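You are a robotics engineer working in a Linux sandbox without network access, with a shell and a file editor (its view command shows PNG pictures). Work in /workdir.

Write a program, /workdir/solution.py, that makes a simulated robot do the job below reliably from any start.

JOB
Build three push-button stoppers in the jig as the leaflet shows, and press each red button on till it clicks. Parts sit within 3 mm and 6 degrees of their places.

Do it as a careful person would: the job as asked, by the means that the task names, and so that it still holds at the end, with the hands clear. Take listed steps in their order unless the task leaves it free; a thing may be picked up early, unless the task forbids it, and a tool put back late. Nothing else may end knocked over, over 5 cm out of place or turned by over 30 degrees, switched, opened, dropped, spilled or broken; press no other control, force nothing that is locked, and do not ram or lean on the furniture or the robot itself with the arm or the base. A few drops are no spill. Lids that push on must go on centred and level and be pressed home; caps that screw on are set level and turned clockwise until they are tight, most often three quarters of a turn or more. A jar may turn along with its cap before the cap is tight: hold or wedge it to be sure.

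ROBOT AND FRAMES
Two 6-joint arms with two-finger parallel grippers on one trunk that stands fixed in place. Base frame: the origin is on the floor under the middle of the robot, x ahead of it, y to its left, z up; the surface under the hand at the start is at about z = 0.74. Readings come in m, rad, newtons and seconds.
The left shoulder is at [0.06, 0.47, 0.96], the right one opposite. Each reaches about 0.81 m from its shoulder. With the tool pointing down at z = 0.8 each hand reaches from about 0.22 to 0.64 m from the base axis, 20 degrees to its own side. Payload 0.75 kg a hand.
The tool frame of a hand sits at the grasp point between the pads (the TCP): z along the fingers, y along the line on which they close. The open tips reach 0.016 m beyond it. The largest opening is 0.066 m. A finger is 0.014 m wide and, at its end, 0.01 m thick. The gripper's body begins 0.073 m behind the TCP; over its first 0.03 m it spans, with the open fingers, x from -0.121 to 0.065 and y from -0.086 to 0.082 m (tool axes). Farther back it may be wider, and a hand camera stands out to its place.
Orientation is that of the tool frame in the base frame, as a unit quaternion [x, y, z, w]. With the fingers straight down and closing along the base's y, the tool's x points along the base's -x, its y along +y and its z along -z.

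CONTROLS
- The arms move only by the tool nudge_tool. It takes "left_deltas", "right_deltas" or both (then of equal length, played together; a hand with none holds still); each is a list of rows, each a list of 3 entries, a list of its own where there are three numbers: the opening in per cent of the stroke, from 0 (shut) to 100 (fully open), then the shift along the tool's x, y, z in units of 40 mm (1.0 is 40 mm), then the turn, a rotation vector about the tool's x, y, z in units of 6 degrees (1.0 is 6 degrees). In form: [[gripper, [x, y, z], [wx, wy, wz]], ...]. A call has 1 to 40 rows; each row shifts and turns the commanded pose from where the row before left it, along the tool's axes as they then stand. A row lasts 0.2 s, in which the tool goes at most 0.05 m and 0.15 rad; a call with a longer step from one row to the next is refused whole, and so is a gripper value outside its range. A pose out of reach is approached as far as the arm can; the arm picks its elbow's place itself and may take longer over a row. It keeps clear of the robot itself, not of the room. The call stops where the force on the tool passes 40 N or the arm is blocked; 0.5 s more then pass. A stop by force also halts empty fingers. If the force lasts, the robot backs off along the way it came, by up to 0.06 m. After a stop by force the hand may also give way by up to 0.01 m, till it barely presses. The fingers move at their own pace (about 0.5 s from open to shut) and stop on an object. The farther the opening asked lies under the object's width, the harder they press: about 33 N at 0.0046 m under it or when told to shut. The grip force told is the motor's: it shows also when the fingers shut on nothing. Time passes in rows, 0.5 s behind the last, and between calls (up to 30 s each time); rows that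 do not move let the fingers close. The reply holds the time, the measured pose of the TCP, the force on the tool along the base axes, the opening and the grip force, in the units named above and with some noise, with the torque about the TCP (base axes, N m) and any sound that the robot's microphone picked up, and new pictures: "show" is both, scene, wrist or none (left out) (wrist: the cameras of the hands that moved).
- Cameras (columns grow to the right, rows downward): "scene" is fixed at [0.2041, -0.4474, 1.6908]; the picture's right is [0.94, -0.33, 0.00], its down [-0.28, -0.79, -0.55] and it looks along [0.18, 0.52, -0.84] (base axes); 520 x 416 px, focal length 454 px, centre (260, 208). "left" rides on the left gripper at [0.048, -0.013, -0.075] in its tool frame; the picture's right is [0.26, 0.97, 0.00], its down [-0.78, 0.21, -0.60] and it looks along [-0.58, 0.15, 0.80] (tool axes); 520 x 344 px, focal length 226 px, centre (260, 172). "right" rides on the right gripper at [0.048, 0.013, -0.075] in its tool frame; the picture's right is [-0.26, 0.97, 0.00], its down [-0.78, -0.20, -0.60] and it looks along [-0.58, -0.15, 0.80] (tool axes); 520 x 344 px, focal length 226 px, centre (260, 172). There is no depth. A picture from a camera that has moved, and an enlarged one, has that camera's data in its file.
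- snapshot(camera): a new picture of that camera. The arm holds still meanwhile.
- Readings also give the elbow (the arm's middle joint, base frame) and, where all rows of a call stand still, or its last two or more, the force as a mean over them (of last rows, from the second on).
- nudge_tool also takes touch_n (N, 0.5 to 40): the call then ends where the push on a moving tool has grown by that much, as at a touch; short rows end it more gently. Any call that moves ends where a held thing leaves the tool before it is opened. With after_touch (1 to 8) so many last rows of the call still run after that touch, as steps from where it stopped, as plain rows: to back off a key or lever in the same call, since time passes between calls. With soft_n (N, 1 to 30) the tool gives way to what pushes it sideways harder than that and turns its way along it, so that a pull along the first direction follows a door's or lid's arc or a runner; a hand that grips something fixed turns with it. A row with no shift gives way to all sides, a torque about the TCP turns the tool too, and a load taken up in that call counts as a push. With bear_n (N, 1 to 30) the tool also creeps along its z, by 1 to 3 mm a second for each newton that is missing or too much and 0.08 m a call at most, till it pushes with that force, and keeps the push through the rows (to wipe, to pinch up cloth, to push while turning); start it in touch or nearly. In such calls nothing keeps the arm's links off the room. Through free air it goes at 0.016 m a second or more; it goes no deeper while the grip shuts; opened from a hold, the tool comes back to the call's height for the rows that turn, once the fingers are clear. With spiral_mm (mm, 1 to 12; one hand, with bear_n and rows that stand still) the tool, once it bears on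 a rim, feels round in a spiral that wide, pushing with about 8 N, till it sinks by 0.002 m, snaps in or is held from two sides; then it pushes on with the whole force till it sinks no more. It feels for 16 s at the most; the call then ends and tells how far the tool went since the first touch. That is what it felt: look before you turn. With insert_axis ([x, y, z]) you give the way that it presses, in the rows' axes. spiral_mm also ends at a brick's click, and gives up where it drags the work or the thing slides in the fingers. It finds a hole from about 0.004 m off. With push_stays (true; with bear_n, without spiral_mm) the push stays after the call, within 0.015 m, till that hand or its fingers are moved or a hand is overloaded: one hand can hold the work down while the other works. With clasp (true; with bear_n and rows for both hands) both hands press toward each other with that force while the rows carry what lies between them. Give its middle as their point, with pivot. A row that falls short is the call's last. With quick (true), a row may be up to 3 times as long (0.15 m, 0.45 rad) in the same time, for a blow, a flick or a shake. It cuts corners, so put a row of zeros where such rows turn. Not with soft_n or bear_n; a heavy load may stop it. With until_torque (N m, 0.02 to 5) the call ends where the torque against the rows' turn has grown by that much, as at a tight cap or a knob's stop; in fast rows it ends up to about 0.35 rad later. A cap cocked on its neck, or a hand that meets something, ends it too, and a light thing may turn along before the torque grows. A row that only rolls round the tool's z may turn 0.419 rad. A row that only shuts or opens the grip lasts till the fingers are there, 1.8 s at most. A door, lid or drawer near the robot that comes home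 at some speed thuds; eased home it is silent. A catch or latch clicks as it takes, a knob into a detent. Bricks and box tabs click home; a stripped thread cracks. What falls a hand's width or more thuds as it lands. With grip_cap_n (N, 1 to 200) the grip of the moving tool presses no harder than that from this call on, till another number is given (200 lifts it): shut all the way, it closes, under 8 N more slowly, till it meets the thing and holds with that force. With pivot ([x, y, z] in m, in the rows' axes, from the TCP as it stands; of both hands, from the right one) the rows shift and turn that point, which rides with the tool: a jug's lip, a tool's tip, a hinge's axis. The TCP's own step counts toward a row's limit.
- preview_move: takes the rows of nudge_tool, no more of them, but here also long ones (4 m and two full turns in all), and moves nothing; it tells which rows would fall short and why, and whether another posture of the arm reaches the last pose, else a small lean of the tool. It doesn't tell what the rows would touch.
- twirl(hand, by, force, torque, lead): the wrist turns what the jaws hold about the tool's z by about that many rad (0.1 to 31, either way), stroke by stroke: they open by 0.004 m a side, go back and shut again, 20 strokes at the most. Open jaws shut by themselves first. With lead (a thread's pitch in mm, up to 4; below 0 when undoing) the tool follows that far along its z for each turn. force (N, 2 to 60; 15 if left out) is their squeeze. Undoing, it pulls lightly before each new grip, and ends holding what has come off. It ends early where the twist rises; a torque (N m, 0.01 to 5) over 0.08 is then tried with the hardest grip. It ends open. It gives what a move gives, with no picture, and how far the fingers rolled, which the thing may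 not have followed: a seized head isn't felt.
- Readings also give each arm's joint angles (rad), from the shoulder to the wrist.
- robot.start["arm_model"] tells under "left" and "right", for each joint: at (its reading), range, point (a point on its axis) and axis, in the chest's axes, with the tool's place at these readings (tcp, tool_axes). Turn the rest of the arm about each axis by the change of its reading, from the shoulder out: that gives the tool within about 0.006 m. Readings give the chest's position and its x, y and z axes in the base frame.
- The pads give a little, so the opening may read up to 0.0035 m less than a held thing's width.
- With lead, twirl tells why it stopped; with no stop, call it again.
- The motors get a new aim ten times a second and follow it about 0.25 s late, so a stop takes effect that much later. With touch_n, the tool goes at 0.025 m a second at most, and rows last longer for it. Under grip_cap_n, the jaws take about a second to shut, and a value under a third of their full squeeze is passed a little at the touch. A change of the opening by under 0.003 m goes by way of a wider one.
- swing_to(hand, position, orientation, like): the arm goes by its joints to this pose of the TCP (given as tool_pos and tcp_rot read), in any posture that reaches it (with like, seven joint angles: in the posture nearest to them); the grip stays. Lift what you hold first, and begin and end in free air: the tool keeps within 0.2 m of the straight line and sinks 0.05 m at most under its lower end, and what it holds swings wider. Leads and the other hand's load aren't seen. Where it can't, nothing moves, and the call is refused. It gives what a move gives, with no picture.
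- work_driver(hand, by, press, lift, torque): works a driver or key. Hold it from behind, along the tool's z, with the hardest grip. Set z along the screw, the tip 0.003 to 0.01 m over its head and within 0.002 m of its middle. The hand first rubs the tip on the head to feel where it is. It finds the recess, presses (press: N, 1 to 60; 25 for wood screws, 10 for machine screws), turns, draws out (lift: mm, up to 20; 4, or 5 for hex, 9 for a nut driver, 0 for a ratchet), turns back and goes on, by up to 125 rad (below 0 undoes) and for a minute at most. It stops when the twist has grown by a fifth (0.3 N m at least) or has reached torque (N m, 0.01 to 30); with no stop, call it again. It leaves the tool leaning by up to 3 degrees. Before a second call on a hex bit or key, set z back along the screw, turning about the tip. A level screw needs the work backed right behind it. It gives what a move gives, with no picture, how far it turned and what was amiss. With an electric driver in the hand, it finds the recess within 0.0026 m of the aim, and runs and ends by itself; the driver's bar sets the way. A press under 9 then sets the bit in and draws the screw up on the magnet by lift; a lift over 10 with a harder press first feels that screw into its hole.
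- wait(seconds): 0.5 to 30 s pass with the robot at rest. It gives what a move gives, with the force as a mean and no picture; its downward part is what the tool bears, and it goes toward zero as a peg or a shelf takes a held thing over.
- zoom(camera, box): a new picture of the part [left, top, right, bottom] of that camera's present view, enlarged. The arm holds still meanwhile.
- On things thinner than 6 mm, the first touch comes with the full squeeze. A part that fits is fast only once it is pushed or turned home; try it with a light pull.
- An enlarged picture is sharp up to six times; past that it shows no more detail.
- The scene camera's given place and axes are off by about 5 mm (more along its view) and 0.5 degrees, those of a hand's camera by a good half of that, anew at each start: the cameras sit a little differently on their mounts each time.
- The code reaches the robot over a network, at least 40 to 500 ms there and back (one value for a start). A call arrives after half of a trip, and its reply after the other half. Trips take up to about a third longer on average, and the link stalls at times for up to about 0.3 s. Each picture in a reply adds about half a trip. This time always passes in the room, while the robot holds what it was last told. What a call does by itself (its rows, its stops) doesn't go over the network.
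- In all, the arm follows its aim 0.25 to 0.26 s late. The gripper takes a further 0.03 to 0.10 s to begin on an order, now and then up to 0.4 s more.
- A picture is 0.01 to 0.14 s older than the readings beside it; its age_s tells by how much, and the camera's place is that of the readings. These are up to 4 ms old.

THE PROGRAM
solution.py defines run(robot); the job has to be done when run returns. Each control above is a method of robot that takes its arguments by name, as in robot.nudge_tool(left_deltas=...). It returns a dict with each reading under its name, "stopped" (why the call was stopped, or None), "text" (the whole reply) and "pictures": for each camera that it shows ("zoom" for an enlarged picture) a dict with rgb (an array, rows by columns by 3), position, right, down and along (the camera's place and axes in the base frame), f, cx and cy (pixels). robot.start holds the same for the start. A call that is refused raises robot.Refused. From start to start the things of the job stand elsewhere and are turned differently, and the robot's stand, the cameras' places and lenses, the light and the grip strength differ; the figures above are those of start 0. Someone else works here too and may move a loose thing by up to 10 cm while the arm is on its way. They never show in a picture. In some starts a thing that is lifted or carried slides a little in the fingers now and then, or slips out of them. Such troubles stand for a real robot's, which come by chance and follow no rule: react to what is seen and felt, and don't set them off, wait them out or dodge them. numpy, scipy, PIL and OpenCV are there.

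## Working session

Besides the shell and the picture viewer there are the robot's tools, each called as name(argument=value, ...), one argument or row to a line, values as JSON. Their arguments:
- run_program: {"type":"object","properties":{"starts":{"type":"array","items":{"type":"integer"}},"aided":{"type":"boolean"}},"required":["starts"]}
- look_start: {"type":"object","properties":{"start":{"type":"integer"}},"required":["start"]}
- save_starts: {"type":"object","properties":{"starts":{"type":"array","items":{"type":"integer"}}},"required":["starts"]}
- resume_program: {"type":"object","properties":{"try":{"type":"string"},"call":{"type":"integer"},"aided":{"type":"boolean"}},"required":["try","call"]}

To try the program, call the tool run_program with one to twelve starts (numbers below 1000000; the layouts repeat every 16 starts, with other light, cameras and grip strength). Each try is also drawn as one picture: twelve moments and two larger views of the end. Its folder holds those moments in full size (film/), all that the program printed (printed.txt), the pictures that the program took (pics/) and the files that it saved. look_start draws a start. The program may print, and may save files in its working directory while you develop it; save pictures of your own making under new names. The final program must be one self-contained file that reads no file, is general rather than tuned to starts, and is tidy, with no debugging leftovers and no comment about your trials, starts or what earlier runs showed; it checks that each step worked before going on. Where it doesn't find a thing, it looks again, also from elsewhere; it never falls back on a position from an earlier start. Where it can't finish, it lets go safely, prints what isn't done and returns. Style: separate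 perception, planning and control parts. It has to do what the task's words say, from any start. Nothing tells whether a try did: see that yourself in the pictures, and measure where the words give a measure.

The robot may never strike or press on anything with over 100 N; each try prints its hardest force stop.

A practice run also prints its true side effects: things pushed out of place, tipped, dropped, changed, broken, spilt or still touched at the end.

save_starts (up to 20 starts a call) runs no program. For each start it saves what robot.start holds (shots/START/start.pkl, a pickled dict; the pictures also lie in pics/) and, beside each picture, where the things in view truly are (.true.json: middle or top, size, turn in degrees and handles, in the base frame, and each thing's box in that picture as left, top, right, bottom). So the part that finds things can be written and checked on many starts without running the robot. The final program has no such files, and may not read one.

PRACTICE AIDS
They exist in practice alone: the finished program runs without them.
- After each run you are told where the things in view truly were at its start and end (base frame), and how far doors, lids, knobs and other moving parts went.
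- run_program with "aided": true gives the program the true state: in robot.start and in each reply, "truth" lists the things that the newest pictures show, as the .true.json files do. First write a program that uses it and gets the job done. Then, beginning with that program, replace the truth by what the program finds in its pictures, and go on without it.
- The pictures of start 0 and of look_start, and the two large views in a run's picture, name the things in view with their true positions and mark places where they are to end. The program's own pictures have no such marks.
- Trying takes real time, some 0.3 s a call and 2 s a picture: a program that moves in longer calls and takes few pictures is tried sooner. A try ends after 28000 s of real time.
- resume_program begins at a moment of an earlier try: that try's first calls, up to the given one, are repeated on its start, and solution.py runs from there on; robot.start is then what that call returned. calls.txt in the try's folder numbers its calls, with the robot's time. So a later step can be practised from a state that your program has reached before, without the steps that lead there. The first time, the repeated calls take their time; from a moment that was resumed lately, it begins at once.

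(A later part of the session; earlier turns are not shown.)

```bash
cd /workdir && cat src/60_job.py
```

```text
ATTEMPTS = 8                                # at one part, before the job is given up
SWINGS = np.array([0, 50, -50, 25, -25]) * DEG          # turns of the hand, to look or to try from elsewhere

# Where a hand looks for the jig: ahead of the robot, and toward the hand's own side.
JIG_LOOKS = ((0.39, 0.12), (0.33, 0), (0.39, 0.24), (0.39, -0.04), (0.45, 0.12), (0.3, -0.05), (0.27, 0.12), (0.5, 0.2))


class Assembly:
    """The job: learns where things are, then fills the three nests part by part."""

    def __init__(self, robot):
        self.arms = {side: Arm(robot, side) for side in SIDES}
        self.stacks = [Stack(nest, nest) for nest in NESTS]
        self.parts, self.doubts, self.busy = [], [], None
        self.swings = cycle(SWINGS)

    # ---- getting about -----------------------------------------------------------

    def take_arm(self, side):
        """The arm of this side, with the other one out of its way."""
        if self.busy not in (None, self.arms[side]):
            self.busy.move(parking(self.busy.calibration))
        self.busy = self.arms[side]
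        return self.busy

    def nearer_side(self, place):
        return min(SIDES, key=lambda side: np.linalg.norm(self.arms[side].calibration.shoulder - place))

    # ---- learning where things are -----------------------------------------------

    def calibrate(self, side):
        """Finds the jig with this arm's camera, and from its nests how the arm truly stands."""
        arm, outward = self.take_arm(side), 1 if side == "left" else -1
        told = arm.calibration
        for yaw, (x, y) in product((75 * DEG, 50 * DEG), JIG_LOOKS):
            arm.calibration = told
            arm.move(within_reach(told, Pose(np.array([x, outward * y, 0.22]), hand_axes(-outward * yaw, -15 * DEG))))
            fingers = replace(arm.shoot(arm.pose.out(FINGERTIP), 34 * MM), opening=FULL_OPENING)
            sightings = sight_fingers(fingers, told)
            if not sightings:
                continue
            arm.calibration, shot = calibrate(told, sightings), arm.shoot()
            score, jig = find_jig(View(shot, arm.calibration))
            if score > 1:
                arm.calibration = arm.calibration.about(jig)
                if self.study_nests(arm, sightings + sight_nests(shot, arm.calibration, 8 * MM)):
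                    return
        raise Setback("the jig was not found")

    def study_nests(self, arm, sightings):
        """Refines a calibration by close views from several sides. Tells whether all nests bore it out."""
        arm.calibration, shots = calibrate(arm.calibration, sightings), []
        near = 1 if arm.side == "left" else -1
        for y, height, yaw, tilt in ((0.03, 0.15, -45, -10), (0.08, 0.1, 30, 0), (0.08, 0.09, -70, 5),
                                     (0, 0.1, 0, 20), (0.04, 0.1, 80, 0), (0, 0.14, -40, 10)):
            arm.move(lookout(arm.calibration, np.array([0, near * y, 0]), height, -near * yaw * DEG, tilt * DEG))
            shots.append(arm.shoot())
            sightings += sight_nests(shots[-1], arm.calibration, 14 * MM)
            arm.calibration = calibrate(arm.calibration, sightings)
        sightings = [sighting for sighting in sightings if sighting.q is None]
        sightings += sum((sight_nests(shot, arm.calibration, 3 * MM) for shot in shots), [])
        arm.calibration = calibrate(arm.calibration, sightings)
        borne_out = [sighting.point for sighting in sightings if np.linalg.norm(sighting.miss(arm.calibration)) < 4]
        return all(sum(np.allclose(point, nest) for point in borne_out) >= 2 for nest in NESTS)

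    def sweep(self, swing):
        """Views that cover the whole bench, with the hand turned by swing from its heading."""
        views = []
        places = [np.array([x, y, 0]) for row, y in enumerate(np.linspace(-0.36, 0.42, 7))
                  for x in (-0.06, 0.16)[::(-1) ** row]]
        for side in sorted(SIDES, key=lambda side: self.arms[side] is not self.busy):
            arm = self.take_arm(side)
            for place in places:
                if self.nearer_side(place) == side:
                    yaw = heading(arm.calibration, place) + swing
                    arm.move(within_reach(arm.calibration, Pose(place + 0.21 * UP, hand_axes(yaw, -18 * DEG))))
                    views.append(arm.view())
        return views

    def look_closely(self, part, swing):
        """The part as a close view shows it, or None. A spring may have fallen over."""
        arm = self.take_arm(self.nearer_side(part.place))
        far = ramp(np.linalg.norm((arm.calibration.shoulder - part.place)[:2]), 0.55, 0.65)
        arm.move(lookout(arm.calibration, part.place, 100 * MM, (1 - far) * swing, far * 24 * DEG))
        guesses = [part, replace(part, fallen=0.0)] if part.kind is SPRING else [part]
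        return locate(arm.view(part.place + part.kind.shape.height / 2 * UP, 55 * MM), *guesses)

    def survey(self):
        """Lists the loose parts. Doubtful ones get a close look, and missing ones another sweep."""
        views = []
        for _ in range(2):
            swing = next(self.swings)
            views += self.sweep(swing)
            self.parts = []
            for score, kind, place in find_parts(views, *BENCH):
                part = Part(kind, place)
                if self.unfound(kind) and self.has_room(part) and score > 0.15:
                    if score < 0.45 or kind.shape.coiled:           # a spring's shadow looks much like the spring
                        part = self.look_closely(part, swing)
                    if part and self.has_room(part):
                        self.parts.append(part)
            if not any(self.unfound(kind) for kind in KINDS):
                return

    def has_room(self, part):
        return all(np.linalg.norm(other.place - part.place) > other.kind.shape.radius + part.kind.shape.radius
                   for other in self.parts)

    def lacking(self, kind):
        return sum(kind not in stack.kinds for stack in self.stacks)

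    def unfound(self, kind):
        return self.lacking(kind) - sum(part.kind is kind for part in self.parts)

    # ---- the job -----------------------------------------------------------------

    def advance(self, kind, swing):
        """Takes one part of this kind to its stack, or stands it where it is easier to get at."""
        calibrations = {side: arm.calibration for side, arm in self.arms.items()}
        way = Planner(calibrations, self.parts, self.stacks, swing).next_transfer(kind)
        confirmed = Handling(self.take_arm(way.side), way).carry_out()
        self.parts.remove(way.part)
        if not way.stack:
            part = self.look_closely(Part(kind, way.spot * [1, 1, 0]), 0)
            if not part or not part.upright:
                raise Setback(f"a {kind.name} does not stand where it was set down")
            self.parts.append(part)
            return
        way.stack.kinds.append(kind)
        if not confirmed:
            self.doubts.append(f"a {kind.name} is in its nest, but was not found to be home")

    def persist(self, kind):
        """Advances one part. After a setback it looks again; after a second it also holds the hand otherwise."""
        for attempt in range(ATTEMPTS):
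            try:
                if attempt or not self.parts:
                    self.busy.come_clear()
                    self.survey()
                return self.advance(kind, SWINGS[max(attempt - 1, 0) % len(SWINGS)])
            except Setback as setback:
                print(f"Setback: {setback}.")
        raise Setback(f"{ATTEMPTS} attempts at a {kind.name} have failed")

    def build(self):
        for arm in self.arms.values():
            arm.anchor()
            arm.move(parking(arm.calibration))
        for side in SIDES:
            self.calibrate(side)
        for kind in KINDS:
            while self.lacking(kind):
                self.persist(kind)

    def retire(self):
        """Leaves the hands empty and clear of the work."""
        if self.busy:
            self.busy.come_clear()
            self.busy.move(parking(self.busy.calibration))

    def undone(self):
        return [f"the {kind.name} of {self.lacking(kind)} of the 3 stoppers"
                for kind in KINDS if self.lacking(kind)] + self.doubts


def run(robot):
    assembly = Assembly(robot)
    for stage in (assembly.build, assembly.retire):
        try:
            stage()
        except Setback as setback:
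            print(f"Stopped, as {setback}.")
    undone = assembly.undone()
    print("Not done: " + "; ".join(undone) + "." if undone else "All three stoppers are built and clicked.")
```

```bash
cd /workdir && cat src/50_control.py src/40_planning.py
```

```text
# ======================================================================================
# Control
# ======================================================================================

GRIP_FORCE = 28                             # newtons
SLACK = np.array([1, 5, 5, 10, 10, 10]) / 1000          # joints nearer than this to their goal get a lesser push


def percent(opening):
    return float(min(100, 100 * opening / FULL_OPENING))


class Arm:
    """Drives one arm to true poses in the jig frame, making up for its soft joints."""

    def __init__(self, robot, side):
        self.robot, self.side = robot, side
        self.calibration = Calibration.as_told(robot.start, side)
        self.chain = self.calibration.chain
        self.grip, self.clicked = 100.0, False
        self.listen(robot.start)
        self.aim = self.q                   # the commanded joint angles

    def listen(self, reply):
        self.q, self.opening = self.chain.read(reply), reply[self.side + "_grip_width"]
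        self.clicked |= "snap" in (reply.get("heard") or "")
        if reply.get("stopped"):
            self.aim = self.q
            raise Setback(f"the {self.side} arm {reply['stopped']}")

    def order(self, control, **arguments):
        try:
            self.listen(control(**arguments))
        except self.robot.Refused as refusal:
            raise Setback(f"the {self.side} arm refused a move: {refusal}") from None

    def holds(self, kind):
        return self.grip == 0 and -5 * MM < self.opening - kind.width < 1.5 * MM

    @property
    def pose(self):
        return self.calibration.tool(self.q)

    def above(self, pose):
        return self.pose.place[2] - pose.place[2]

    def sag(self, q):
        """How far each joint hangs from its command under the arm's weight."""
        tool, points, lines = self.chain.unfold(q)
        levers = -np.cross(lines, points[PITCH] + 0.1 * tool.axes[:, 2] - points)[:, 2]
        return np.array([0, 0.0415, 0.034, 0.05, 0.055, 0]) * levers

    def friction(self, q):
        """How far each joint stays behind a command that drags it."""
        return np.array([0.005, 0.58 * abs(self.sag(q)[SHOULDER]), 0.0075, 0.002, 0.002, 0.004])

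    def play(self, poses, **options):
        """Sends the commanded pose through these poses, one row each."""
        poses, rows = [self.chain.forward(self.aim)] + poses, []
        for before, after in zip(poses, poses[1:]):
            step = before.inverse() @ after
            rows.append([self.grip, (step.place / (40 * MM)).tolist(),
                         (turn_between(np.eye(3), step.axes) / (6 * DEG)).tolist()])
        for first in range(0, len(rows), 40):
            self.order(self.robot.nudge_tool, **{self.side + "_deltas": rows[first:first + 40]}, **options)

    def send(self, aim, rows=None):
        """Moves the command to these joint angles, the tool in a straight line, easing in and out."""
        start, end = self.chain.forward(self.aim), self.chain.forward(aim)
        rows = rows or 2 + int(max(np.linalg.norm(end.place - start.place) / (25 * MM),
                                   np.abs(aim - self.aim)[[WAIST, FOREARM, PITCH, ROLL]].sum() / 0.08))
        shares = (1 - np.cos(np.linspace(0, np.pi, rows + 1)[1:])) / 2
        self.play([Pose(start.place + share * (end.place - start.place),
                        self.chain.forward(self.aim + share * (aim - self.aim)).axes) for share in shares])
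        self.aim = aim

    def anchor(self):
        """Sets the command outright: rows only add to it, and the robot may have reset it."""
        pose = self.chain.forward(self.aim)
        self.order(self.robot.swing_to, hand=self.side, position=pose.place.tolist(),
                   orientation=Rotation.from_matrix(pose.axes).as_quat().tolist(),
                   like=np.insert(self.aim, 2, 0).tolist())

    def command(self, pose, goal):
        """The joint command that brings the tool to a pose while friction drags against its way to a goal."""
        q, way = self.calibration.joints(pose), self.calibration.joints(goal) - self.q
        return q - self.sag(q) + self.friction(q) * np.clip(way / SLACK, -1, 1)

    def move(self, pose, rows=None):
        self.send(self.command(pose, pose), rows)

    def go(self, pose):
        """Moves to a pose in free air and anchors the command there."""
        self.move(pose)
        self.anchor()

    def plunge(self, pose):
        """Lines up over a pose and goes down to it in one stroke, which runs truer than small steps."""
        self.send(self.command(pose.moved(self.above(pose) * UP), pose), rows=2)
        self.move(pose, rows=4 + int(self.above(pose) / (20 * MM)))

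    def lower(self, pose, stride=16 * MM):
        """Goes on down to a pose by strides, and no farther than one stride into anything it meets."""
        drop = self.above(pose)
        for left in np.linspace(drop, 0, 1 + max(0, int(np.ceil((drop - 2 * MM) / stride))))[1:]:
            self.move(pose.moved(left * UP), rows=3)
            if self.above(pose) > left + 4 * MM:
                return

    def withdraw(self, height):
        """Draws the hand back along its fingers until their tips are at least this high."""
        if self.pose.out(FINGERTIP)[2] < height:
            self.move(backed_off(self.pose, height))

    def come_clear(self):
        """Lets go of whatever is between the fingers, where it stands, and lifts the hand clear."""
        if self.grip == 0:
            self.open(self.opening + 8 * MM)
        self.withdraw(CARRY_HEIGHT)
        self.open(FULL_OPENING)
        self.aim = self.q - self.sag(self.q)
        self.anchor()

    def ease(self, rows, **options):
        """Takes the push off the joints, so that the hand neither creeps on nor drops when it lets go."""
        aim = self.q - self.sag(self.q)
        self.play([self.chain.forward(aim)] * rows, **options)
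        self.aim = aim

    def open(self, opening):
        if self.grip == 0:
            self.ease(2)
        self.grip = percent(opening)
        self.play([self.chain.forward(self.aim)] * 3)

    def shut(self):
        self.grip = 0.0
        self.ease(7, grip_cap_n=GRIP_FORCE)

    def shoot(self, point=None, radius=None):
        """The camera's whole picture, or an enlarged one of what lies within a radius of a point."""
        if point is None:
            reply = self.robot.snapshot(camera=self.side)
        else:
            whole = self.robot.start["pictures"][self.side]
            size, local = np.array(whole["rgb"].shape[1::-1]), (self.pose @ self.calibration.eye).into(point)
            half = size / 2 * min(1, 2 * radius * whole["f"] / local[2] / size[1])
            centre = np.clip(whole["f"] * local[:2] / local[2] + size / 2, half, size - half)
            reply = self.robot.zoom(camera=self.side, box=np.r_[centre - half, centre + half].round().tolist())
        return Shot(next(iter(reply["pictures"].values())), self.q, self.opening)

    def view(self, point=None, radius=None):
        return View(self.shoot(point, radius), self.calibration)


# ======================================================================================
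# Planning
# ======================================================================================

TILTS = np.array([0, 5, -5, 10, -10, 15, -15, 20, 24, 28, 32, 36, 42, 48]) * DEG
YAWS = np.arange(-90, 91, 15) * DEG
PAD_MIDDLE, PAD_HALF = 2 * MM, 7 * MM       # a pad's middle along the tool's x, and half its width
CARRY_HEIGHT = 82 * MM                      # clears the finished stoppers
SPARE_OPENING = 16 * MM
RELAY_COST = 8
FALLEN_GRIP = 3 * MM                        # a fallen spring is gripped this low
# The hand's tilts for taking a fallen spring and for letting it go. The last two only move it to where there is room.
RIGHTING_TILTS = np.array([(-30, 50), (-30, 42), (-20, 50), (50, -30), (42, -30), (50, -20), (0, 0), (20, 20)]) * DEG


def hand_axes(yaw, tilt):
    """Fingers down, closing across the heading yaw, and leaning toward it by tilt."""
    return turn(yaw * UP) @ turn([0, -tilt, 0]) @ np.diag([-1.0, 1.0, -1.0])


def heading(calibration, place):
    offset = place - calibration.shoulder
    return np.arctan2(offset[1], offset[0])


def grasp_pose(kind, foot, yaw, tilt):
    """The pose of a hand that grips an upright part standing at foot."""
    axes, lean = hand_axes(yaw, tilt), np.sin(tilt)
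    crossing = FINGERTIP + [PAD_MIDDLE + 6 * MM * lean, 0, 0]       # where the part's axis leaves the pads
    rise = (PAD_HALF - 6 * MM * abs(lean)) * abs(lean)              # of that point over their lowest corner
    return Pose(foot + (kind.grip + rise) * UP - axes @ crossing, axes)


def backed_off(pose, height):
    """The pose drawn back along the fingers until their tips are at this height."""
    fingers = pose.axes[:, 2]
    return pose.moved(fingers * (height - pose.out(FINGERTIP)[2]) / fingers[2])


def approach_opening(kind):
    return min(kind.width + SPARE_OPENING, FULL_OPENING)


def hand_hull(opening):
    """Points on the outside of the fingers and of the gripper's body."""
    ends = [[(x, side * (opening / 2 + y), z) for x in np.linspace(far, near, 4) for y in (0, thick / 2, thick)
             for side in (-1, 1)]
            for z, far, near, thick in np.array([(16, -7, 11, 10), (-4, -7, 13, 11), (-62, -17, 24, 38)]) * MM]
    body = [(x, y, -73) for x, y in product(np.linspace(-121, 65, 12), np.linspace(-86, 86, 11))
            if abs(x) < 40 or abs(y) < 40] + list(product([65], [-35, 0, 35], [-88, -103, -125, -150]))
    return np.vstack([*np.linspace(ends[0], ends[1], 3), *np.linspace(ends[1], ends[2], 6), np.array(body) * MM])


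def strain(calibration, pose):
    """How awkward a pose is for the arm: 0 at ease, infinite out of reach."""
    if not 0.2 < np.linalg.norm(calibration.chain.wrist(calibration.base.inverse() @ pose)) < 0.602:
        return np.inf
    q = calibration.joints(pose)
    if q[SHOULDER] > 1.18 or not 0.3 < q[PITCH] < 2.1 or abs(q[FOREARM]) > 1.2 or abs(q[ROLL]) > 2.6:
        return np.inf
    return 1.5 * ramp(q[ELBOW], 0.8, 0.42) ** 2 + ramp(q[PITCH], 0.5, 0.3) ** 2 + q[FOREARM] ** 2


def within_reach(calibration, pose):
    """The pose, drawn toward a comfortable distance from the shoulder as far as is needed."""
    outward = (pose.place - calibration.shoulder) * [1, 1, 0]
    for share in np.linspace(0, 1, 20):
        drawn = pose.moved(share * (0.35 * unit(outward) - outward))
        if strain(calibration, drawn) < 1:
            return drawn
    raise Setback("a pose is out of reach")


def lookout(calibration, place, height, yaw, tilt):
    """A pose in reach from which the camera sees a place ahead of the fingertips; yaw is from its heading."""
    pose = Pose(place, hand_axes(heading(calibration, place) + yaw, tilt))
    return within_reach(calibration, backed_off(pose, height))


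def viewpoints(calibration, first, place, height):
    """Poses for looking at a place: the given one, then two from which glare and shadows fall otherwise."""
    yield first
    for yaw, tilt in ((60 * DEG, 0), (-60 * DEG, 20 * DEG)):
        yield lookout(calibration, place, height, yaw, tilt)


def parking(calibration):
    """High up and to the side, out of the other arm's way."""
    outward = np.sign(calibration.chain.points[SHOULDER][1]) * 10 * DEG
    place = calibration.shoulder + turn(outward * UP) @ [0.24, 0, 0.03]
    return Pose(place, hand_axes(outward, -20 * DEG))


@dataclass(frozen=True)
class Transfer:
    """One arm takes a part to a stack or, without one, to a spot from where it is easier to go on."""
    cost: float
    side: str
    part: Part
    pick: Pose
    put: Pose
    spot: np.ndarray
    stack: Stack = None


class Planner:
    """Chooses the next transfer for the table as it now stands, the hand turned by about swing from its heading."""

    def __init__(self, calibrations, parts, stacks, swing=0):
        self.calibrations, self.parts, self.stacks, self.swing = calibrations, parts, stacks, swing
        self.known = {}

    def room(self, side, points, beside):
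        """How far points stay from the robot's own base and from every thing but the one they are beside."""
        things = np.array([(*part.place[:2], part.radius, part.kind.shape.height)
                           for part in self.parts if part is not beside]
                          + [(*stack.nest[:2], NEST.radius, stack.height)
                             for stack in self.stacks if stack is not beside])
        across = np.linalg.norm(points[:, None, :2] - things[:, :2], axis=2) - things[:, 2]
        plate = np.max(np.c_[np.abs(points[:, :2]) - PLATE, points[:, 2] - 8 * MM], axis=1)
        slab = np.max(self.calibrations[side].base.into(points)[:, ::2] - BASE_CORNER, axis=1)
        return min(np.maximum(across, points[:, None, 2] - things[:, 3]).min(), plate.min(), slab.min())

    def easiest(self, side, kind, foot, tilt, yaws, beside):
        """The cost and the pose of the best grasp with this tilt and one of the yaws, given as (cost, yaw)."""
        calibration, hull, options = self.calibrations[side], hand_hull(approach_opening(kind)), []
        for cost, yaw in yaws:
            pose = grasp_pose(kind, foot, yaw, tilt)
            room = self.room(side, pose.out(hull), beside)
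            if room > 0 and self.room(side, backed_off(pose, CARRY_HEIGHT).out(hull), beside) > 0:
                options.append((cost + (tilt / 0.35) ** 2 + 6 * ramp(room, 12 * MM, 0) ** 2, pose))
        best = np.inf, None
        for cost, pose in sorted(options, key=lambda option: option[0]):
            if cost < best[0]:
                cost += strain(calibration, pose)
            if cost < best[0]:
                cost += max(strain(calibration, pose.moved((CARRY_HEIGHT - foot[2]) * UP)),
                            strain(calibration, backed_off(pose, CARRY_HEIGHT)))
            best = min(best, (cost, pose), key=lambda option: option[0])
        return best

    def grasp(self, side, kind, foot, tilt, beside):
        """The cost and the pose of the best way to hold an upright part at foot with this tilt."""
        key = side, tuple(foot), tilt, id(beside)
            yaws = zip(0.3 * (YAWS - self.swing) ** 2, heading(self.calibrations[side], foot) + YAWS)
            self.known[key] = self.easiest(side, kind, foot, tilt, yaws, beside)

    def transfer(self, side, part, spot, stack=None):
        """The cheapest way for this arm to take a part to a spot; the part keeps its tilt in the hand."""
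        best = Transfer(np.inf, side, part, None, None, spot, stack)
        for tilt in TILTS:
            if 2 * (tilt / 0.35) ** 2 < best.cost:
                put_cost, put = self.grasp(side, part.kind, spot, tilt, stack or part)
                pick_cost, pick = self.grasp(side, part.kind, part.place, tilt, part)
                if pick_cost + put_cost < best.cost:
                    best = replace(best, cost=pick_cost + put_cost, pick=pick, put=put)
        return best

    def direct(self, part, stack):
        spot = stack.place + part.kind.release * UP
        return min((self.transfer(side, part, spot, stack) for side in SIDES), key=lambda way: way.cost)

    def free_spots(self, part):
        """Spots with room for a part and the fingers, those easiest for both arms first."""
        shoulders = np.array([calibration.shoulder for calibration in self.calibrations.values()])
        spots = [np.array([x, y, 0]) for x, y in product(np.arange(-0.1, 0.2, 0.015), np.arange(-0.3, 0.3, 0.015))]
        spots = [spot for spot in spots if self.room(SIDES[0], spot[None], part) > part.kind.shape.radius + 12 * MM]
        return sorted(spots, key=lambda spot: np.linalg.norm(shoulders - spot, axis=1).max())

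    def relay(self, part, stack):
        """The first half of a way by both arms."""
        ways = []
        for spot, (first, second) in product(self.free_spots(part)[:36:3], (SIDES, SIDES[::-1])):
            way = self.transfer(first, part, spot)
            if way.cost < np.inf:
                onward = self.transfer(second, Part(part.kind, spot), stack.place + part.kind.release * UP, stack)
                ways.append(replace(way, cost=way.cost + onward.cost))
        return min(ways, key=lambda way: way.cost, default=None)

    def righting(self, part):
        """Stands a fallen part up: the hand grips across it tilted one way, and lets go tilted the other way."""
        kind, spots, ways = replace(part.kind, grip=FALLEN_GRIP), self.free_spots(part)[:200:8], []
        across = [(30 * skew ** 2, part.fallen + end + skew)
                  for end, skew in product((0, np.pi), np.arange(-24, 25, 8) * DEG)]
        for side, (pick_tilt, put_tilt) in product(SIDES, RIGHTING_TILTS):
            pick_cost, pick = self.easiest(side, kind, part.place, pick_tilt, across, part)
            lean = 90 * DEG - abs(put_tilt - pick_tilt)             # is left to it, and it rocks upright by itself
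            for spot in spots if pick else ():
                put_cost, put = self.grasp(side, kind, spot, put_tilt, part)
                ways.append(Transfer(pick_cost + put_cost + 60 * lean ** 2, side, part, pick, put,
                                     spot + kind.shape.radius * np.sin(lean) * UP))
        return min(ways, key=lambda way: way.cost, default=None)

    def delivery(self, parts, stacks):
        """The easiest transfer of the best way to share these parts out among these stacks."""
        count = min(len(parts), len(stacks))
        plan = min(([self.direct(part, stack) for part, stack in zip(some, order)]
                    for some in combinations(parts, count) for order in permutations(stacks, count)),
                   key=lambda ways: sum(min(way.cost, RELAY_COST) for way in ways))
        way = min(plan, key=lambda way: way.cost)
        if way.cost > RELAY_COST:
            relay = self.relay(way.part, way.stack)
            return relay if relay and relay.cost + RELAY_COST / 2 < way.cost else way
        return way

    def next_transfer(self, kind):
        parts = [part for part in self.parts if part.kind is kind]
        if not parts:
            raise Setback(f"no loose {kind.name} was found")
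        upright = [part for part in parts if part.upright]
        way = (self.delivery(upright, [stack for stack in self.stacks if kind not in stack.kinds]) if upright
               else self.righting(parts[0]))
        if not way or way.cost == np.inf:
            raise Setback(f"no arm can get at a {kind.name}")
        return way
```

```bash
cd /workdir && cat src/30_perception.py
```

```text
# ======================================================================================
# Perception
# ======================================================================================

ARC = 6 * MM                                # outlines are matched in pieces of this length
ALONG_ARC = np.linspace(-0.4, 0.4, 5)


@dataclass(frozen=True, eq=False)
class Shot:
    """A picture of a hand's camera, with the joint readings and the opening it was taken at."""
    picture: dict
    q: np.ndarray
    opening: float


class View:
    """A shot, placed in the jig frame by a calibration."""

    def __init__(self, shot, calibration):
        self.shot = shot
        self.tool = calibration.tool(shot.q)
        self.eye = self.tool @ calibration.eye
        self.focal = shot.picture["f"] * calibration.lens
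        self.centre = np.array([shot.picture["cx"], shot.picture["cy"]]) - 0.5
        self.rgb = np.float32(shot.picture["rgb"])
        self.tone = cv2.GaussianBlur(16 * np.sqrt(self.rgb + 8), (0, 0), 0.8)
        brightest = np.percentile(self.rgb[::3, ::3], 99.7, axis=(0, 1))
        self.glare = cv2.erode(np.float32(np.all(self.rgb > 0.94 * brightest, axis=2)), np.ones((2, 2)))
        self.clear = np.ones(self.rgb.shape[:2], np.float32)
        for corners in finger_corners(shot.opening):
            hull = cv2.convexHull(np.int32(np.round(self.pixels(self.tool.out(corners)))))
            cv2.fillConvexPoly(self.clear, hull, 0)
        self.clear = cv2.erode(self.clear, np.ones((5, 5)), borderValue=0)

    def pixels(self, points):
        local = self.eye.into(points)
        return local[..., :2] / np.maximum(local[..., 2:], MM) * self.focal + self.centre

    def scale(self, point):
        """Pixels per metre at a point."""
        return self.focal / np.linalg.norm(point - self.eye.place)


def sample(image, pixels, border=cv2.BORDER_REPLICATE):
    flat = np.float32(pixels).reshape(len(pixels), -1, 2)
    values = cv2.remap(image, flat, None, cv2.INTER_LINEAR, borderMode=border)
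    return values.reshape(pixels.shape[:-1] + image.shape[2:])


def edge_field(tone, faint):
    """Per pixel, the edge's strength (0 to 1) and that strength along the doubled angle of its normal."""
    across, down = (cv2.Sobel(tone, -1, *order, scale=1 / 8) for order in ((1, 0), (0, 1)))
    xx, yy, xy = ((a * b).sum(2) for a, b in ((across, across), (down, down), (across, down)))
    return np.dstack([xx + yy, xx - yy, 2 * xy]) / (xx + yy + faint ** 2)[..., None]


def doubled(vectors):
    x, y = np.moveaxis(unit(vectors), -1, 0)
    return np.stack([x * x - y * y, 2 * x * y], -1)


# ---- outlines ------------------------------------------------------------------------

def pieces(start, end, length=ARC):
    """A straight edge, as pieces of five points each."""
    count = max(1, round(np.linalg.norm(end - start) / length))
    return start + ((np.arange(count)[:, None] + 0.5 + ALONG_ARC) / count)[..., None] * (end - start)


def hidden(points, eye, rings):
    """Which points of a solid of revolution the eye cannot see."""
    ray, skin = eye - points, 0.2 * MM
    nearest = -(points[..., :2] * ray[..., :2]).sum(-1) / (ray[..., :2] ** 2).sum(-1)
    covered = np.zeros(points.shape[:-1], bool)
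    for inner, outer, bottom, top in np.array(rings) * MM:
        enter = np.maximum((bottom + skin - points[..., 2]) / ray[..., 2], 0)
        leave = (top - skin - points[..., 2]) / ray[..., 2]
        first, last, least = (np.linalg.norm(points[..., :2] + t[..., None] * ray[..., :2], axis=-1)
                              for t in (enter, leave, np.clip(nearest, enter, np.maximum(enter, leave))))
        covered |= (leave > enter) & (least < outer - skin) & (np.maximum(first, last) > inner + skin)
    return covered


def outline(shape, eye):
    """The pieces of a shape's rims and flanks that an eye sees, all in the shape's frame."""
    arcs = []
    for radius, height in np.array(shape.rims) * MM:
        count = max(8, round(2 * np.pi * radius / ARC))
        angle = (np.arange(count)[:, None] + ALONG_ARC) * 2 * np.pi / count
        arcs.append(np.dstack([radius * np.cos(angle), radius * np.sin(angle), np.full_like(angle, height)]))
    for (radius, bottom, top), sign in product(np.array(shape.walls) * MM, (-1, 1)):
        angle = np.arctan2(eye[1], eye[0]) + sign * np.arccos(min(1, radius / np.linalg.norm(eye[:2])))
        flank = radius * np.array([np.cos(angle), np.sin(angle), 0])
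        arcs.append(pieces(flank + bottom * UP, flank + top * UP))
    arcs = np.concatenate(arcs)
    return arcs[~hidden(arcs, eye, shape.rings).any(1)]


def finger_outline(opening):
    """The edges of the fingers' ends that stand against the background, about FINGERTIP."""
    arcs = []
    for corners in finger_corners(opening):
        near_outer, near_inner, far_inner, _, back_outer, _, back_inner, _ = corners[:8] - FINGERTIP
        arcs += [pieces(*edge, ARC / 2)
                 for edge in ((near_outer, back_outer), (near_inner, far_inner), (far_inner, back_inner))]
    return np.concatenate(arcs)


# ---- fitting an outline to a picture -------------------------------------------------

@dataclass(frozen=True)
class Fit:
    pose: Pose
    sureness: np.ndarray                    # the inverse covariance of its place, from the picture alone
    support: float                          # the share of it in view, glare aside, that lies on an edge
    seen: float                             # the share of the outline that is in view


def normals(pixels):
    tangent = unit(np.gradient(pixels, axis=1))
    return tangent[..., ::-1] * [1, -1]


def disc(radius, spacing):
    steps = np.linspace(-radius, radius, 2 * int(radius / spacing) + 1)
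    return np.array([point for point in product(steps, steps) if np.hypot(*point) <= radius])


def best_shift(view, pixels, reach):
    """The shift in the picture, by up to reach pixels, that lays most of an outline on edges."""
    blur = max(reach / 14, 0.7)
    edges = edge_field(cv2.GaussianBlur(view.tone, (0, 0), blur), 12 / blur)[..., 1:]
    shifts = disc(reach, blur)
    score = (sample(edges, pixels + shifts[:, None, None]) * doubled(normals(pixels))).sum(-1).mean((1, 2))
    return shifts[np.argmax(score - 0.03 * (shifts ** 2).sum(1) / reach ** 2)]


def edge_offsets(view, pixels, reach):
    """How far along its normal each piece lies from the likeliest edge, and that edge's strength."""
    steps = np.arange(-reach - 1, reach + 1.1, 0.5)
    profile = sample(view.tone, pixels[:, None] + normals(pixels)[:, None] * steps[:, None, None]).mean(2)
    slope, steps = np.linalg.norm(profile[:, 2:] - profile[:, :-2], axis=2), steps[2:-2]
    before, here, after = slope[:, :-2], slope[:, 1:-1], slope[:, 2:]
    merit = np.where((here >= before) & (here > after), np.minimum(here, 15) / (1 + (2 * steps / reach) ** 2), 0)
    best = np.arange(len(pixels)), merit.argmax(1)
    between = 0.25 * (before - after) / np.minimum(before - 2 * here + after, -1e-6)
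    return steps[best[1]] + between[best], np.where(merit[best] > 0, here[best], 0)


def fit_outline(view, arcs, guess, doubt, reach, mask=None):
    """Moves an outline from a guessed pose onto the picture's edges.

    doubt: how far the guess may be off, along and about its own axes; reach: how far to search.
    """
    shown = sample(view.clear if mask is None else mask, view.pixels(guess.out(arcs)), cv2.BORDER_CONSTANT)
    seen, arcs = np.mean(shown.min(1) > 0.5), arcs[shown.min(1) > 0.5]
    if len(arcs) < 6:
        return Fit(guess, np.zeros((3, 3)), 0.0, seen)

    def placed(change):
        return guess @ Pose(change[:3], turn(change[3:]))

    change, scale = np.zeros(6), view.scale(guess.place)
    shift, grain = best_shift(view, view.pixels(guess.out(arcs)), reach * scale), max(0.5, 0.12 * MM * scale)
    for spread in (3, 2, 1.5, 1, 1, 1):
        pixels = view.pixels(placed(change).out(arcs))
        normal = normals(pixels)[:, 2]
        offset, strength = edge_offsets(view, pixels + shift, np.ceil(3 * grain * np.sqrt(spread)))
        weight = np.clip(strength / 4 - 0.3, 0, 1) / (1 + (offset / (grain * spread)) ** 2) / grain ** 2
        rows = np.stack([((view.pixels(placed(change + step).out(arcs[:, 2])) - pixels[:, 2]) * normal).sum(1)
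                         for step in 1e-5 * np.eye(6)], 1) / 1e-5
        told, prior = rows.T * weight @ rows, np.diag(np.asarray(doubt, float) ** -2)
        change += np.linalg.solve(told + prior, rows.T * weight @ (offset + normal @ shift) - prior @ change)
        shift = np.zeros(2)
    on_edge = (strength > 2) & (np.abs(offset) < 2 * grain)
    support = on_edge.sum() / max(np.sum(on_edge | (sample(view.glare, pixels).mean(1) < 0.6)), len(arcs) / 2)
    return Fit(placed(change), guess.axes @ told[:3, :3] @ guess.axes.T, support, seen)


def wire_edges(view, place):
    return cv2.GaussianBlur(edge_field(view.tone, 7), (0, 0), 0.35 * MM * view.scale(place))


def along_wires(wires):
    """Weights for an edge field that favour edges running along these pieces."""
    return np.dstack([np.full(wires.shape[:2], 0.5), doubled(normals(wires))])


def fit_coils(view, arcs, guess, doubt, reach):
    """Moves a spring to where the picture has edges along its wires and calm around it."""
    middle = guess.out(arcs).mean((0, 1))
    wires, scale = view.pixels(guess.out(arcs))[:, ::2], view.scale(middle)
    hull = cv2.convexHull(np.float32(wires.reshape(-1, 2)))[:, 0]
    border = np.concatenate([np.linspace(a, b, 1 + int(np.linalg.norm(b - a) / (2 * MM * scale)), endpoint=False)
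                             for a, b in zip(hull, np.roll(hull, -1, 0))])
    calm = border + normals(border[None])[0] * (1.3 * MM * scale + 1.5)
    edges = wire_edges(view, middle)
    shifts = disc(reach * scale, max(0.7, max(0.3 * MM, reach / 40) * scale))

    def around(pixels):
        pixels = pixels.reshape(-1, 2) + shifts[:, None]
        shown = sample(view.clear, pixels, cv2.BORDER_CONSTANT)
        return sample(edges, pixels) * (shown / (shown.mean(1, keepdims=True) + 0.1))[..., None]

    score = (around(wires) * along_wires(wires).reshape(-1, 3)).sum(2).mean(1) - around(calm)[..., 0].mean(1)
    rows = (view.pixels(middle + 1e-5 * guess.axes.T) - view.pixels(middle)) / 1e-5 / (0.3 * MM * scale)
    prior = np.diag(np.asarray(doubt[:3], float) ** -2)
    change = np.linalg.solve(rows @ rows.T + prior, rows @ shifts[score.argmax()] / (0.3 * MM * scale))
    seen = sample(view.clear, wires + shifts[score.argmax()], cv2.BORDER_CONSTANT).mean()
    return Fit(guess @ Pose(change), guess.axes @ rows @ rows.T @ guess.axes.T, 2 * score.max(), seen)


def fit_shape(view, shape, guess, doubt, reach):
    arcs = outline(shape, guess.into(view.eye.place))
    return (fit_coils if shape.coiled else fit_outline)(view, arcs, guess, doubt, reach)


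# ---- searching the table -------------------------------------------------------------

class Raster:
    """A view, laid flat on level planes over a rectangle of the table."""

    def __init__(self, view, low, high, cell):
        self.view, self.cell, self.layers = view, cell, {}
        self.places = np.dstack(np.meshgrid(*(np.arange(a, b, cell) for a, b in zip(low, high)), 0))[..., :3]
        self.sharp = cv2.GaussianBlur(view.tone, (0, 0), 0.4 * cell * view.scale(self.places.mean((0, 1))))

    def layer(self, height):
        """Where the plane at this height (in millimetres) is in view, its colours, and its edges."""
        if height not in self.layers:
            pixels = self.view.pixels(self.places + height * MM * UP)
            shown = sample(self.view.clear, pixels, cv2.BORDER_CONSTANT)
            self.layers[height] = shown, sample(self.view.rgb, pixels), edge_field(sample(self.sharp, pixels), 5)
        return self.layers[height]

    def band(self, inner, outer):
        """A ring between two radii (in millimetres) as a filter, and the directions within it."""
        inner, outer = inner * MM / self.cell, outer * MM / self.cell
        steps = np.arange(-int(outer) - 1, int(outer) + 2)
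        offsets = np.dstack(np.meshgrid(steps, steps))
        distance = np.linalg.norm(offsets, axis=2)
        weights = np.clip(np.minimum(distance - inner, outer - distance) + 1, 0, 1)
        return weights / weights.sum(), offsets

    def mean(self, values, inner, outer, height):
        """For each place, the mean of values over the part of a ring that is in view, and that part."""
        shown, (weights, _) = self.layer(height)[0], self.band(inner, outer)
        share = cv2.filter2D(shown, -1, weights, borderType=cv2.BORDER_CONSTANT)
        return cv2.filter2D(values * shown, -1, weights, borderType=cv2.BORDER_CONSTANT) / (share + 0.05), share

    def rim(self, radius, height):
        """For each place, how well a circle about it lies on edges (up to 1), and its share in view."""
        (shown, _, edges), (weights, offsets) = self.layer(height), self.band(radius, radius)
        share = self.mean(shown, radius, radius, height)[1]
        total = sum(cv2.filter2D(edges[..., 1 + k] * shown, -1, weights * doubled(offsets)[..., k],
                                 borderType=cv2.BORDER_CONSTANT) for k in range(2))
        return total / (share + 0.05), share


def evidence(raster, kind):
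    """For each place, how much the view speaks for such a part standing there, and how well it sees it."""
    _, rgb, edges = raster.layer(kind.face[2])
    colour, share = raster.mean(kind.colour(*np.moveaxis(rgb, 2, 0)), *kind.face)
    if not kind.shape.coiled:
        form, share = raster.rim(*kind.shape.rims[0])
        return colour * np.maximum(form, 0), share
    # Coils have no plain rim: they show as a knot of edges with calm around it.
    knot, *direction = (raster.mean(edges[..., k], *kind.face)[0] for k in range(3))
    around = raster.mean(edges[..., 0], 15, 22, kind.face[2])[0]
    return colour * np.maximum(knot - 0.5 * np.hypot(*direction) - 0.7 * around, 0), share


def find_parts(views, low, high, cell=1.5 * MM, kinds=KINDS):
    """What the views together show standing within a rectangle: (score, kind, place), the best first."""
    totals, weights, found = dict.fromkeys(kinds, 0), dict.fromkeys(kinds, 0.1), []
    for view in views:
        raster = Raster(view, low, high, cell)
        steep = unit(view.eye.place - raster.places)[..., 2]
        for kind in kinds:
            score, share = evidence(raster, kind)
            trust = ramp(share, 0.4, 1) * steep ** 4
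            totals[kind] += trust * cv2.GaussianBlur(cv2.dilate(np.float32(score), np.ones((3, 3))), (0, 0), 1)
            weights[kind] += trust
    for kind in kinds:
        score = np.where(np.all(np.abs(raster.places[..., :2]) < PLATE, axis=2), 0, totals[kind] / weights[kind])
        peaks = (score == maximum_filter(score, int(20 * MM / cell))) & (score > 0.12)
        found += [(value, kind, place) for value, place in zip(score[peaks], raster.places[peaks])]
    return sorted(found, key=lambda item: -item[0])


def find_jig(view):
    """The likeliest pose of the jig in a view, and how much of its nests shows there (up to 3)."""
    under = view.eye.place[:2]
    raster = Raster(view, under - 0.3, under + 0.3, 1.5 * MM)
    rims = [np.prod(raster.rim(*rim), axis=0) for rim in NEST.rims[:2]]
    score = maximum_filter(np.minimum(*rims), 5)
    best = 0.0, None
    for heading, stretch in product(np.arange(-12, 13, 2) * DEG, (0.94, 1, 1.06)):
        axes = turn(heading * UP)
        total = sum(np.roll(score, -np.int32(np.round(stretch * (axes @ nest)[1::-1] / raster.cell)), (0, 1))
                    for nest in NESTS)
        if total.max() > best[0]:
            best = total.max(), Pose(raster.places.reshape(-1, 3)[total.argmax()], axes)
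    return best


# ---- calibrating an arm --------------------------------------------------------------

@dataclass(frozen=True)
class Sighting:
    """A known point as the camera saw it. Without joint readings, the point is one of the tool."""
    q: np.ndarray
    point: np.ndarray
    seen: np.ndarray                        # in the camera's frame, at the told focal length
    weight: np.ndarray

    @classmethod
    def of(cls, view, fit, q, point, calibration):
        seen = view.eye.into(fit.pose.place)
        spread = (4 * np.linalg.inv(view.eye.axes.T @ fit.sureness @ view.eye.axes + 100 * np.eye(3))
                  + np.outer(seen, seen) * 0.005 ** 2 + np.eye(3) * (0.3 * MM) ** 2)
        return cls(q, point, seen / [1, 1, calibration.lens], np.linalg.cholesky(np.linalg.inv(spread)).T)

    def miss(self, calibration):
        point = self.point if self.q is None else calibration.tool(self.q).into(self.point)
        return self.weight @ (calibration.eye.into(point) / [1, 1, calibration.lens] - self.seen)


def calibrate(calibration, sightings):
    """The calibration that best explains the sightings."""
    start = calibration.values / Calibration.DOUBT
    expected = np.zeros_like(start)
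    expected[[0, 1, 5]] = start[[0, 1, 5]]              # the jig may stand anywhere on the table

    def misses(scaled):
        trial = replace(calibration, values=scaled * Calibration.DOUBT)
        errors = np.array([sighting.miss(trial) for sighting in sightings])
        return np.r_[(errors / (1 + (errors ** 2).sum(1, keepdims=True) / 9) ** 0.3).ravel(), scaled - expected]

    best = least_squares(misses, start, ftol=1e-4).x
    return replace(calibration, values=best * Calibration.DOUBT)


def sight_fingers(shot, calibration):
    view = View(shot, calibration)
    tip = view.tool @ Pose(FINGERTIP)
    fit = max((fit_outline(view, finger_outline(shot.opening), tip.moved(depth * view.eye.axes[:, 2]),
                           [5 * MM] * 3 + [0.005] * 3, 7 * MM, mask=np.ones_like(view.clear))
               for depth in np.linspace(-10, 10, 7) * MM), key=lambda fit: fit.support)
    return [Sighting.of(view, fit, None, FINGERTIP, calibration)] if fit.support > 0.7 else []


def sight_nests(shot, calibration, reach):
    view, sightings = View(shot, calibration), []
    for nest in NESTS:
        fit = fit_shape(view, NEST, Pose(nest), [reach] * 3 + [0.005] * 3, reach)
        if fit.seen > 0.55 and fit.support > 0.55:
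            sightings.append(Sighting.of(view, fit, shot.q, nest, calibration))
    return sightings


# ---- close looks ---------------------------------------------------------------------

def colour_share(view, kind, pose):
    """How much of a part's face, as far as it is in view, has the part's colour."""
    inner, outer, height = np.array(kind.face) * MM
    points = np.array([(radius * np.cos(angle), radius * np.sin(angle), height)
                       for radius in np.linspace(inner, outer, 5) for angle in np.arange(0, 360, 10) * DEG])
    pixels = view.pixels(pose.out(points))[None]
    shown = sample(view.clear, pixels, cv2.BORDER_CONSTANT)
    return (kind.colour(*np.moveaxis(sample(view.rgb, pixels), 2, 0)) * shown).sum() / (shown.sum() + 1)


def least_coiled(view, part):
    """How plainly wires show in the faintest third of a spring's length. A lone edge fails this test."""
    arcs = outline(part.kind.shape, part.pose.into(view.eye.place))
    wires = view.pixels(part.pose.out(arcs))
    agreement = (sample(wire_edges(view, part.place), wires) * along_wires(wires)).sum(2).mean(1)
    thirds = np.int32(3 * arcs[:, 2, 2] / part.kind.shape.height)
    return min(agreement[thirds == third].mean() for third in set(thirds))


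def matches(view, guesses, reach, enough):
    """The guesses at a loose part that the view bears out: (support, part moved to fit), the best first."""
    found = []
    for part in guesses:
        doubt = [reach, reach, MM] if part.upright else [0.1 * MM, reach, reach]
        fit = fit_shape(view, part.kind.shape, part.pose, doubt + [0.005] * 3, reach)
        if fit.seen > 0.6 and fit.support > enough:
            found.append((fit.support, replace(part, place=part.place + fit.pose.place - part.pose.place)))
    return sorted(found, key=lambda item: -item[0])


def search_near(view, part):
    """The matches of such a part within about three centimetres of its place."""
    if not part.kind.shape.coiled:
        found = find_parts([view], part.place[:2] - 60 * MM, part.place[:2] + 60 * MM, MM, [part.kind])
        places = [place for _, _, place in found if np.linalg.norm(place - part.place) < 30 * MM][:1]
        return matches(view, [replace(part, place=place) for place in places], 4 * MM, 0.45)
    if part.upright:
        shifts = [np.zeros(3)] + [turn(angle * DEG * UP) @ [20 * MM, 0, 0] for angle in range(0, 360, 60)]
        return matches(view, [replace(part, place=part.place + shift) for shift in shifts], 12 * MM, 0.65)
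    found = [(0, part)]
    for twists, reach, enough in ((range(-80, 81, 20), 30 * MM, 0), (range(-15, 16, 5), 3 * MM, 0.4)):
        guesses = [replace(best, fallen=best.fallen + twist * DEG) for _, best in found for twist in twists]
        found = matches(view, guesses, reach, enough)[:1]
    return [(support, best) for support, best in found if least_coiled(view, best) > 0.3]


def locate(view, *guesses):
    """The loose part that the view shows near one of the guessed ones, or None."""
    found = [match for guess in guesses for match in search_near(view, guess)]
    return max(found, key=lambda item: item[0])[1] if found else None


def in_hand(view, kind, expected, doubt):
    """The fit of a held part, with its pose in the tool frame. The pads keep it in their middle plane.

    doubt: how far it may be from the expected pose, across and along its own axis.
    If it is not there, it may have slid down or swung about the line on which the fingers close.
    """
    pinch = Pose(min(kind.grip + 8 * MM, (kind.grip + kind.shape.height) / 2) * UP)

    def fit_from(slide, swing):
        guess = view.tool @ expected @ pinch.moved(-slide * UP, [0, swing, 0]) @ pinch.inverse()
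        return fit_shape(view, kind.shape, guess,
                         [doubt[0], 0.2 * MM, doubt[1], 0.005, 0.06 if swing else 0.02, 0.005], 3.5 * MM)

    fit = fit_from(0, 0)
    if fit.support < 0.78:
        swings = () if kind.shape.coiled else (-30, -20, -10, 10, 20, 30)
        other = max([fit_from(slide * MM, 0) for slide in (4, 8, 12, 16)]
                    + [fit_from(0, swing * DEG) for swing in swings], key=lambda other: other.support)
        fit = other if other.support > fit.support + 0.15 else fit
    return replace(fit, pose=view.tool.inverse() @ fit.pose)


def in_stack(view, kind, stack):
    """The pose of a part that was put into a stack, at whichever height it has come to rest, or None."""
    around = [(NEST, 0)] + [(other.shape, other.seat) for other in stack.kinds]

    def fit_at(height):
        rings = tuple((inner, outer, bottom + (seat - height) / MM, top + (seat - height) / MM)
                      for shape, seat in around for inner, outer, bottom, top in shape.rings)
        return fit_shape(view, replace(kind.shape, rings=kind.shape.rings + rings), Pose(stack.place + height * UP),
                         [MM, MM, 1.5 * MM, 0.02, 0.02, 0.005], 2.5 * MM)

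    fit = fit_at(kind.seat)
    high = max((fit_at(height) for height in np.arange(kind.seat + 4 * MM, kind.entry + 4 * MM, 4 * MM)),
               key=lambda fit: fit.support)
    fit = high if high.support > fit.support + 0.15 else fit
    return fit.pose if min(fit.support, colour_share(view, kind, fit.pose)) > 0.47 else None


def seated(kind, pose, stack):
    """Whether a part lies where it belongs. A spring that is on the stem at all does."""
    offset = pose.place - stack.place
    return kind is SPRING or (np.hypot(*offset[:2]) < 3.5 * MM and offset[2] < kind.seat + 4 * MM)
```

```bash
cd /workdir && cat tmp/r9.py tmp/r10.py dev/shim.py; ls runs | tail -30
```

```text
exec(open('dev/lib.py').read())
D={}
for run in sorted(glob.glob('runs/030_*')+glob.glob('runs/035_*')+glob.glob('runs/037_*')):
    R=Run(run)
    for e in R.ev('put'):
        if 'err' in e: continue
        w=e['args'][0][1][1]; k=KN[w['part'][1]['kind'][1]]; side=w['side']
        if w['stack'] is None: continue
        cal=R.un([x['out'] for x in R.ev('calibrate') if x['out'][1]==side and x['call']<e['call']][-1]); r=R.L[e['end']-1][2]; p=cal.tool(cal.chain.read(r))
        low=p.out(np.array([[-5,0,16],[9,0,16]])*MM)[:,2].min()
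        D.setdefault(k.name,[]).append((low*1e3,(r[side+'_grip_width']-min(.066,k.width+(8 if k is BODY else 5)*MM))*1e3))
for k,v in D.items(): v=np.array(v); print(k,len(v),'lowest corner',np.percentile(v[:,0],[0,5,50,95,100]),'opening miss',np.sort(v[:,1])[[0,1,2,3,-1]])
exec(open('dev/lib.py').read())
R=Run(sys.argv[1]); R.truth(150,SPRING); k=KN[sys.argv[2]]
for e in R.ev('carry_out'):
    w=R.un(e['args'][0][1])
    if w.part.kind is not k or not w.stack: continue
    V=[p for c in range(e['call'],e['end']) if R.L[c][0]=='zoom' for p,t in R.truth(c,VALVE) if np.linalg.norm((p-w.stack.nest)[:2])<.01]
    print(e['call'],w.side,'stack',(w.stack.place-w.stack.nest)[:2]*1e3,'valve',V and (V[0]-w.stack.nest)[:2]*1e3)
    for f in R.ev('in_hand'):
        if e['call']+9<=f['call']<=e['end']:
            v=R.un(f['args'][0]); o=R.un(f['out']); p=v.tool@o.pose; T=min(R.truth(f['call']-1,k),key=lambda t:np.linalg.norm(t[0]-p.place),default=None)
            print('  ',f['call']-1,'sup %.2f'%o.support,'think',((p.place-w.stack.nest)*1e3).round(1),'lean',(p.axes[:2,2]/DEG).round(),'true',T and ((T[0]-w.stack.nest)*1e3).round(),T and T[1])


# ------------------------------ development shim ------------------------------
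import pickle as _pk, time as _tm, traceback as _tb
np.set_printoptions(precision=1, suppress=True, linewidth=200)
_EV = []
class _Log:
    def __init__(s, robot):
        s.r=robot; s.start=robot.start; s.Refused=robot.Refused; s.items=[('start',{},s.strip(robot.start))]
    def strip(s,r):
        d={k:v for k,v in r.items() if k!='pictures'}
        d['pictures']={c:{k:v for k,v in p.items() if k!='rgb'} for c,p in (r.get('pictures') or {}).items()}
        return d
    def __getattr__(s,n):
        def f(**kw):
            r=getattr(s.r,n)(**kw); s.items.append((n,kw,s.strip(r)))
            for p in (r.get('pictures') or {}).values(): p['call']=len(s.items)-1
            return r
        return f
def _plain(x):
    if isinstance(x,Pose): return ('Pose',x.place,x.axes)
    if isinstance(x,Kind): return ('Kind',x.name)
    if isinstance(x,Shot): return ('Shot',x.picture.get('call'),x.q,x.opening)
    if isinstance(x,View): return ('View',_plain(x.shot),x._cal.chain.side,x._cal.values)
    if isinstance(x,Calibration): return ('Cal',x.chain.side,x.values)
    if isinstance(x,Arm): return ('Arm',x.side,x.q,x.aim,x.calibration.values)
    if isinstance(x,Assembly): return None
    if isinstance(x,Handling): return ['H',_plain(x.way),_plain(x.held)]
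    if isinstance(x,Planner) or callable(x): return None
    if hasattr(x,'__dataclass_fields__'): return (type(x).__name__,{k:_plain(getattr(x,k)) for k in x.__dataclass_fields__})
    if isinstance(x,(list,tuple)): return [_plain(v) for v in x]
    return x
_vi=View.__init__
def _vinit(s,shot,cal): s._cal=cal; _vi(s,shot,cal)
View.__init__=_vinit
def _spy(f,name):
    def g(*a,**k):
        e=dict(name=name,call=len(_RB.items),args=_plain(a),kw={x:_plain(v) for x,v in k.items()}); _EV.append(e)
        try: r=f(*a,**k); e['out']=_plain(r); return r
        except Exception as x: e['err']=repr(x); raise
        finally: e['end']=len(_RB.items)
    return g
for _n in _SPIED_F:
    if _n in globals(): globals()[_n]=_spy(globals()[_n],_n)
for _c,_n in _SPIED_M:
    if hasattr(globals()[_c],_n): setattr(globals()[_c],_n,_spy(getattr(globals()[_c],_n),_n))
_run=run
def run(robot):
    global _RB
    _RB=_Log(robot); t=_tm.time()
    try: (globals().get('main') or _run)(_RB)
    except Exception: print(_tb.format_exc()[-900:])
    finally:
        _pk.dump(_RB.items,open('log.pkl','wb')); _pk.dump(_EV,open('events.pkl','wb')); print('calls',len(_RB.items),'real',round(_tm.time()-t),'cpu',round(_tm.process_time()))
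034_start1
034_start10
034_start13
034_start3
034_start30
034_start6
035_start10
035_start12
035_start18
035_start21
035_start3
035_start8
036_start60
036_start61
036_start62
036_start63
036_start64
036_start65
036_start66
036_start67
036_start68
036_start69
037_start64
037_start70
037_start71
037_start72
037_start73
037_start74
037_start75
037_start78
```

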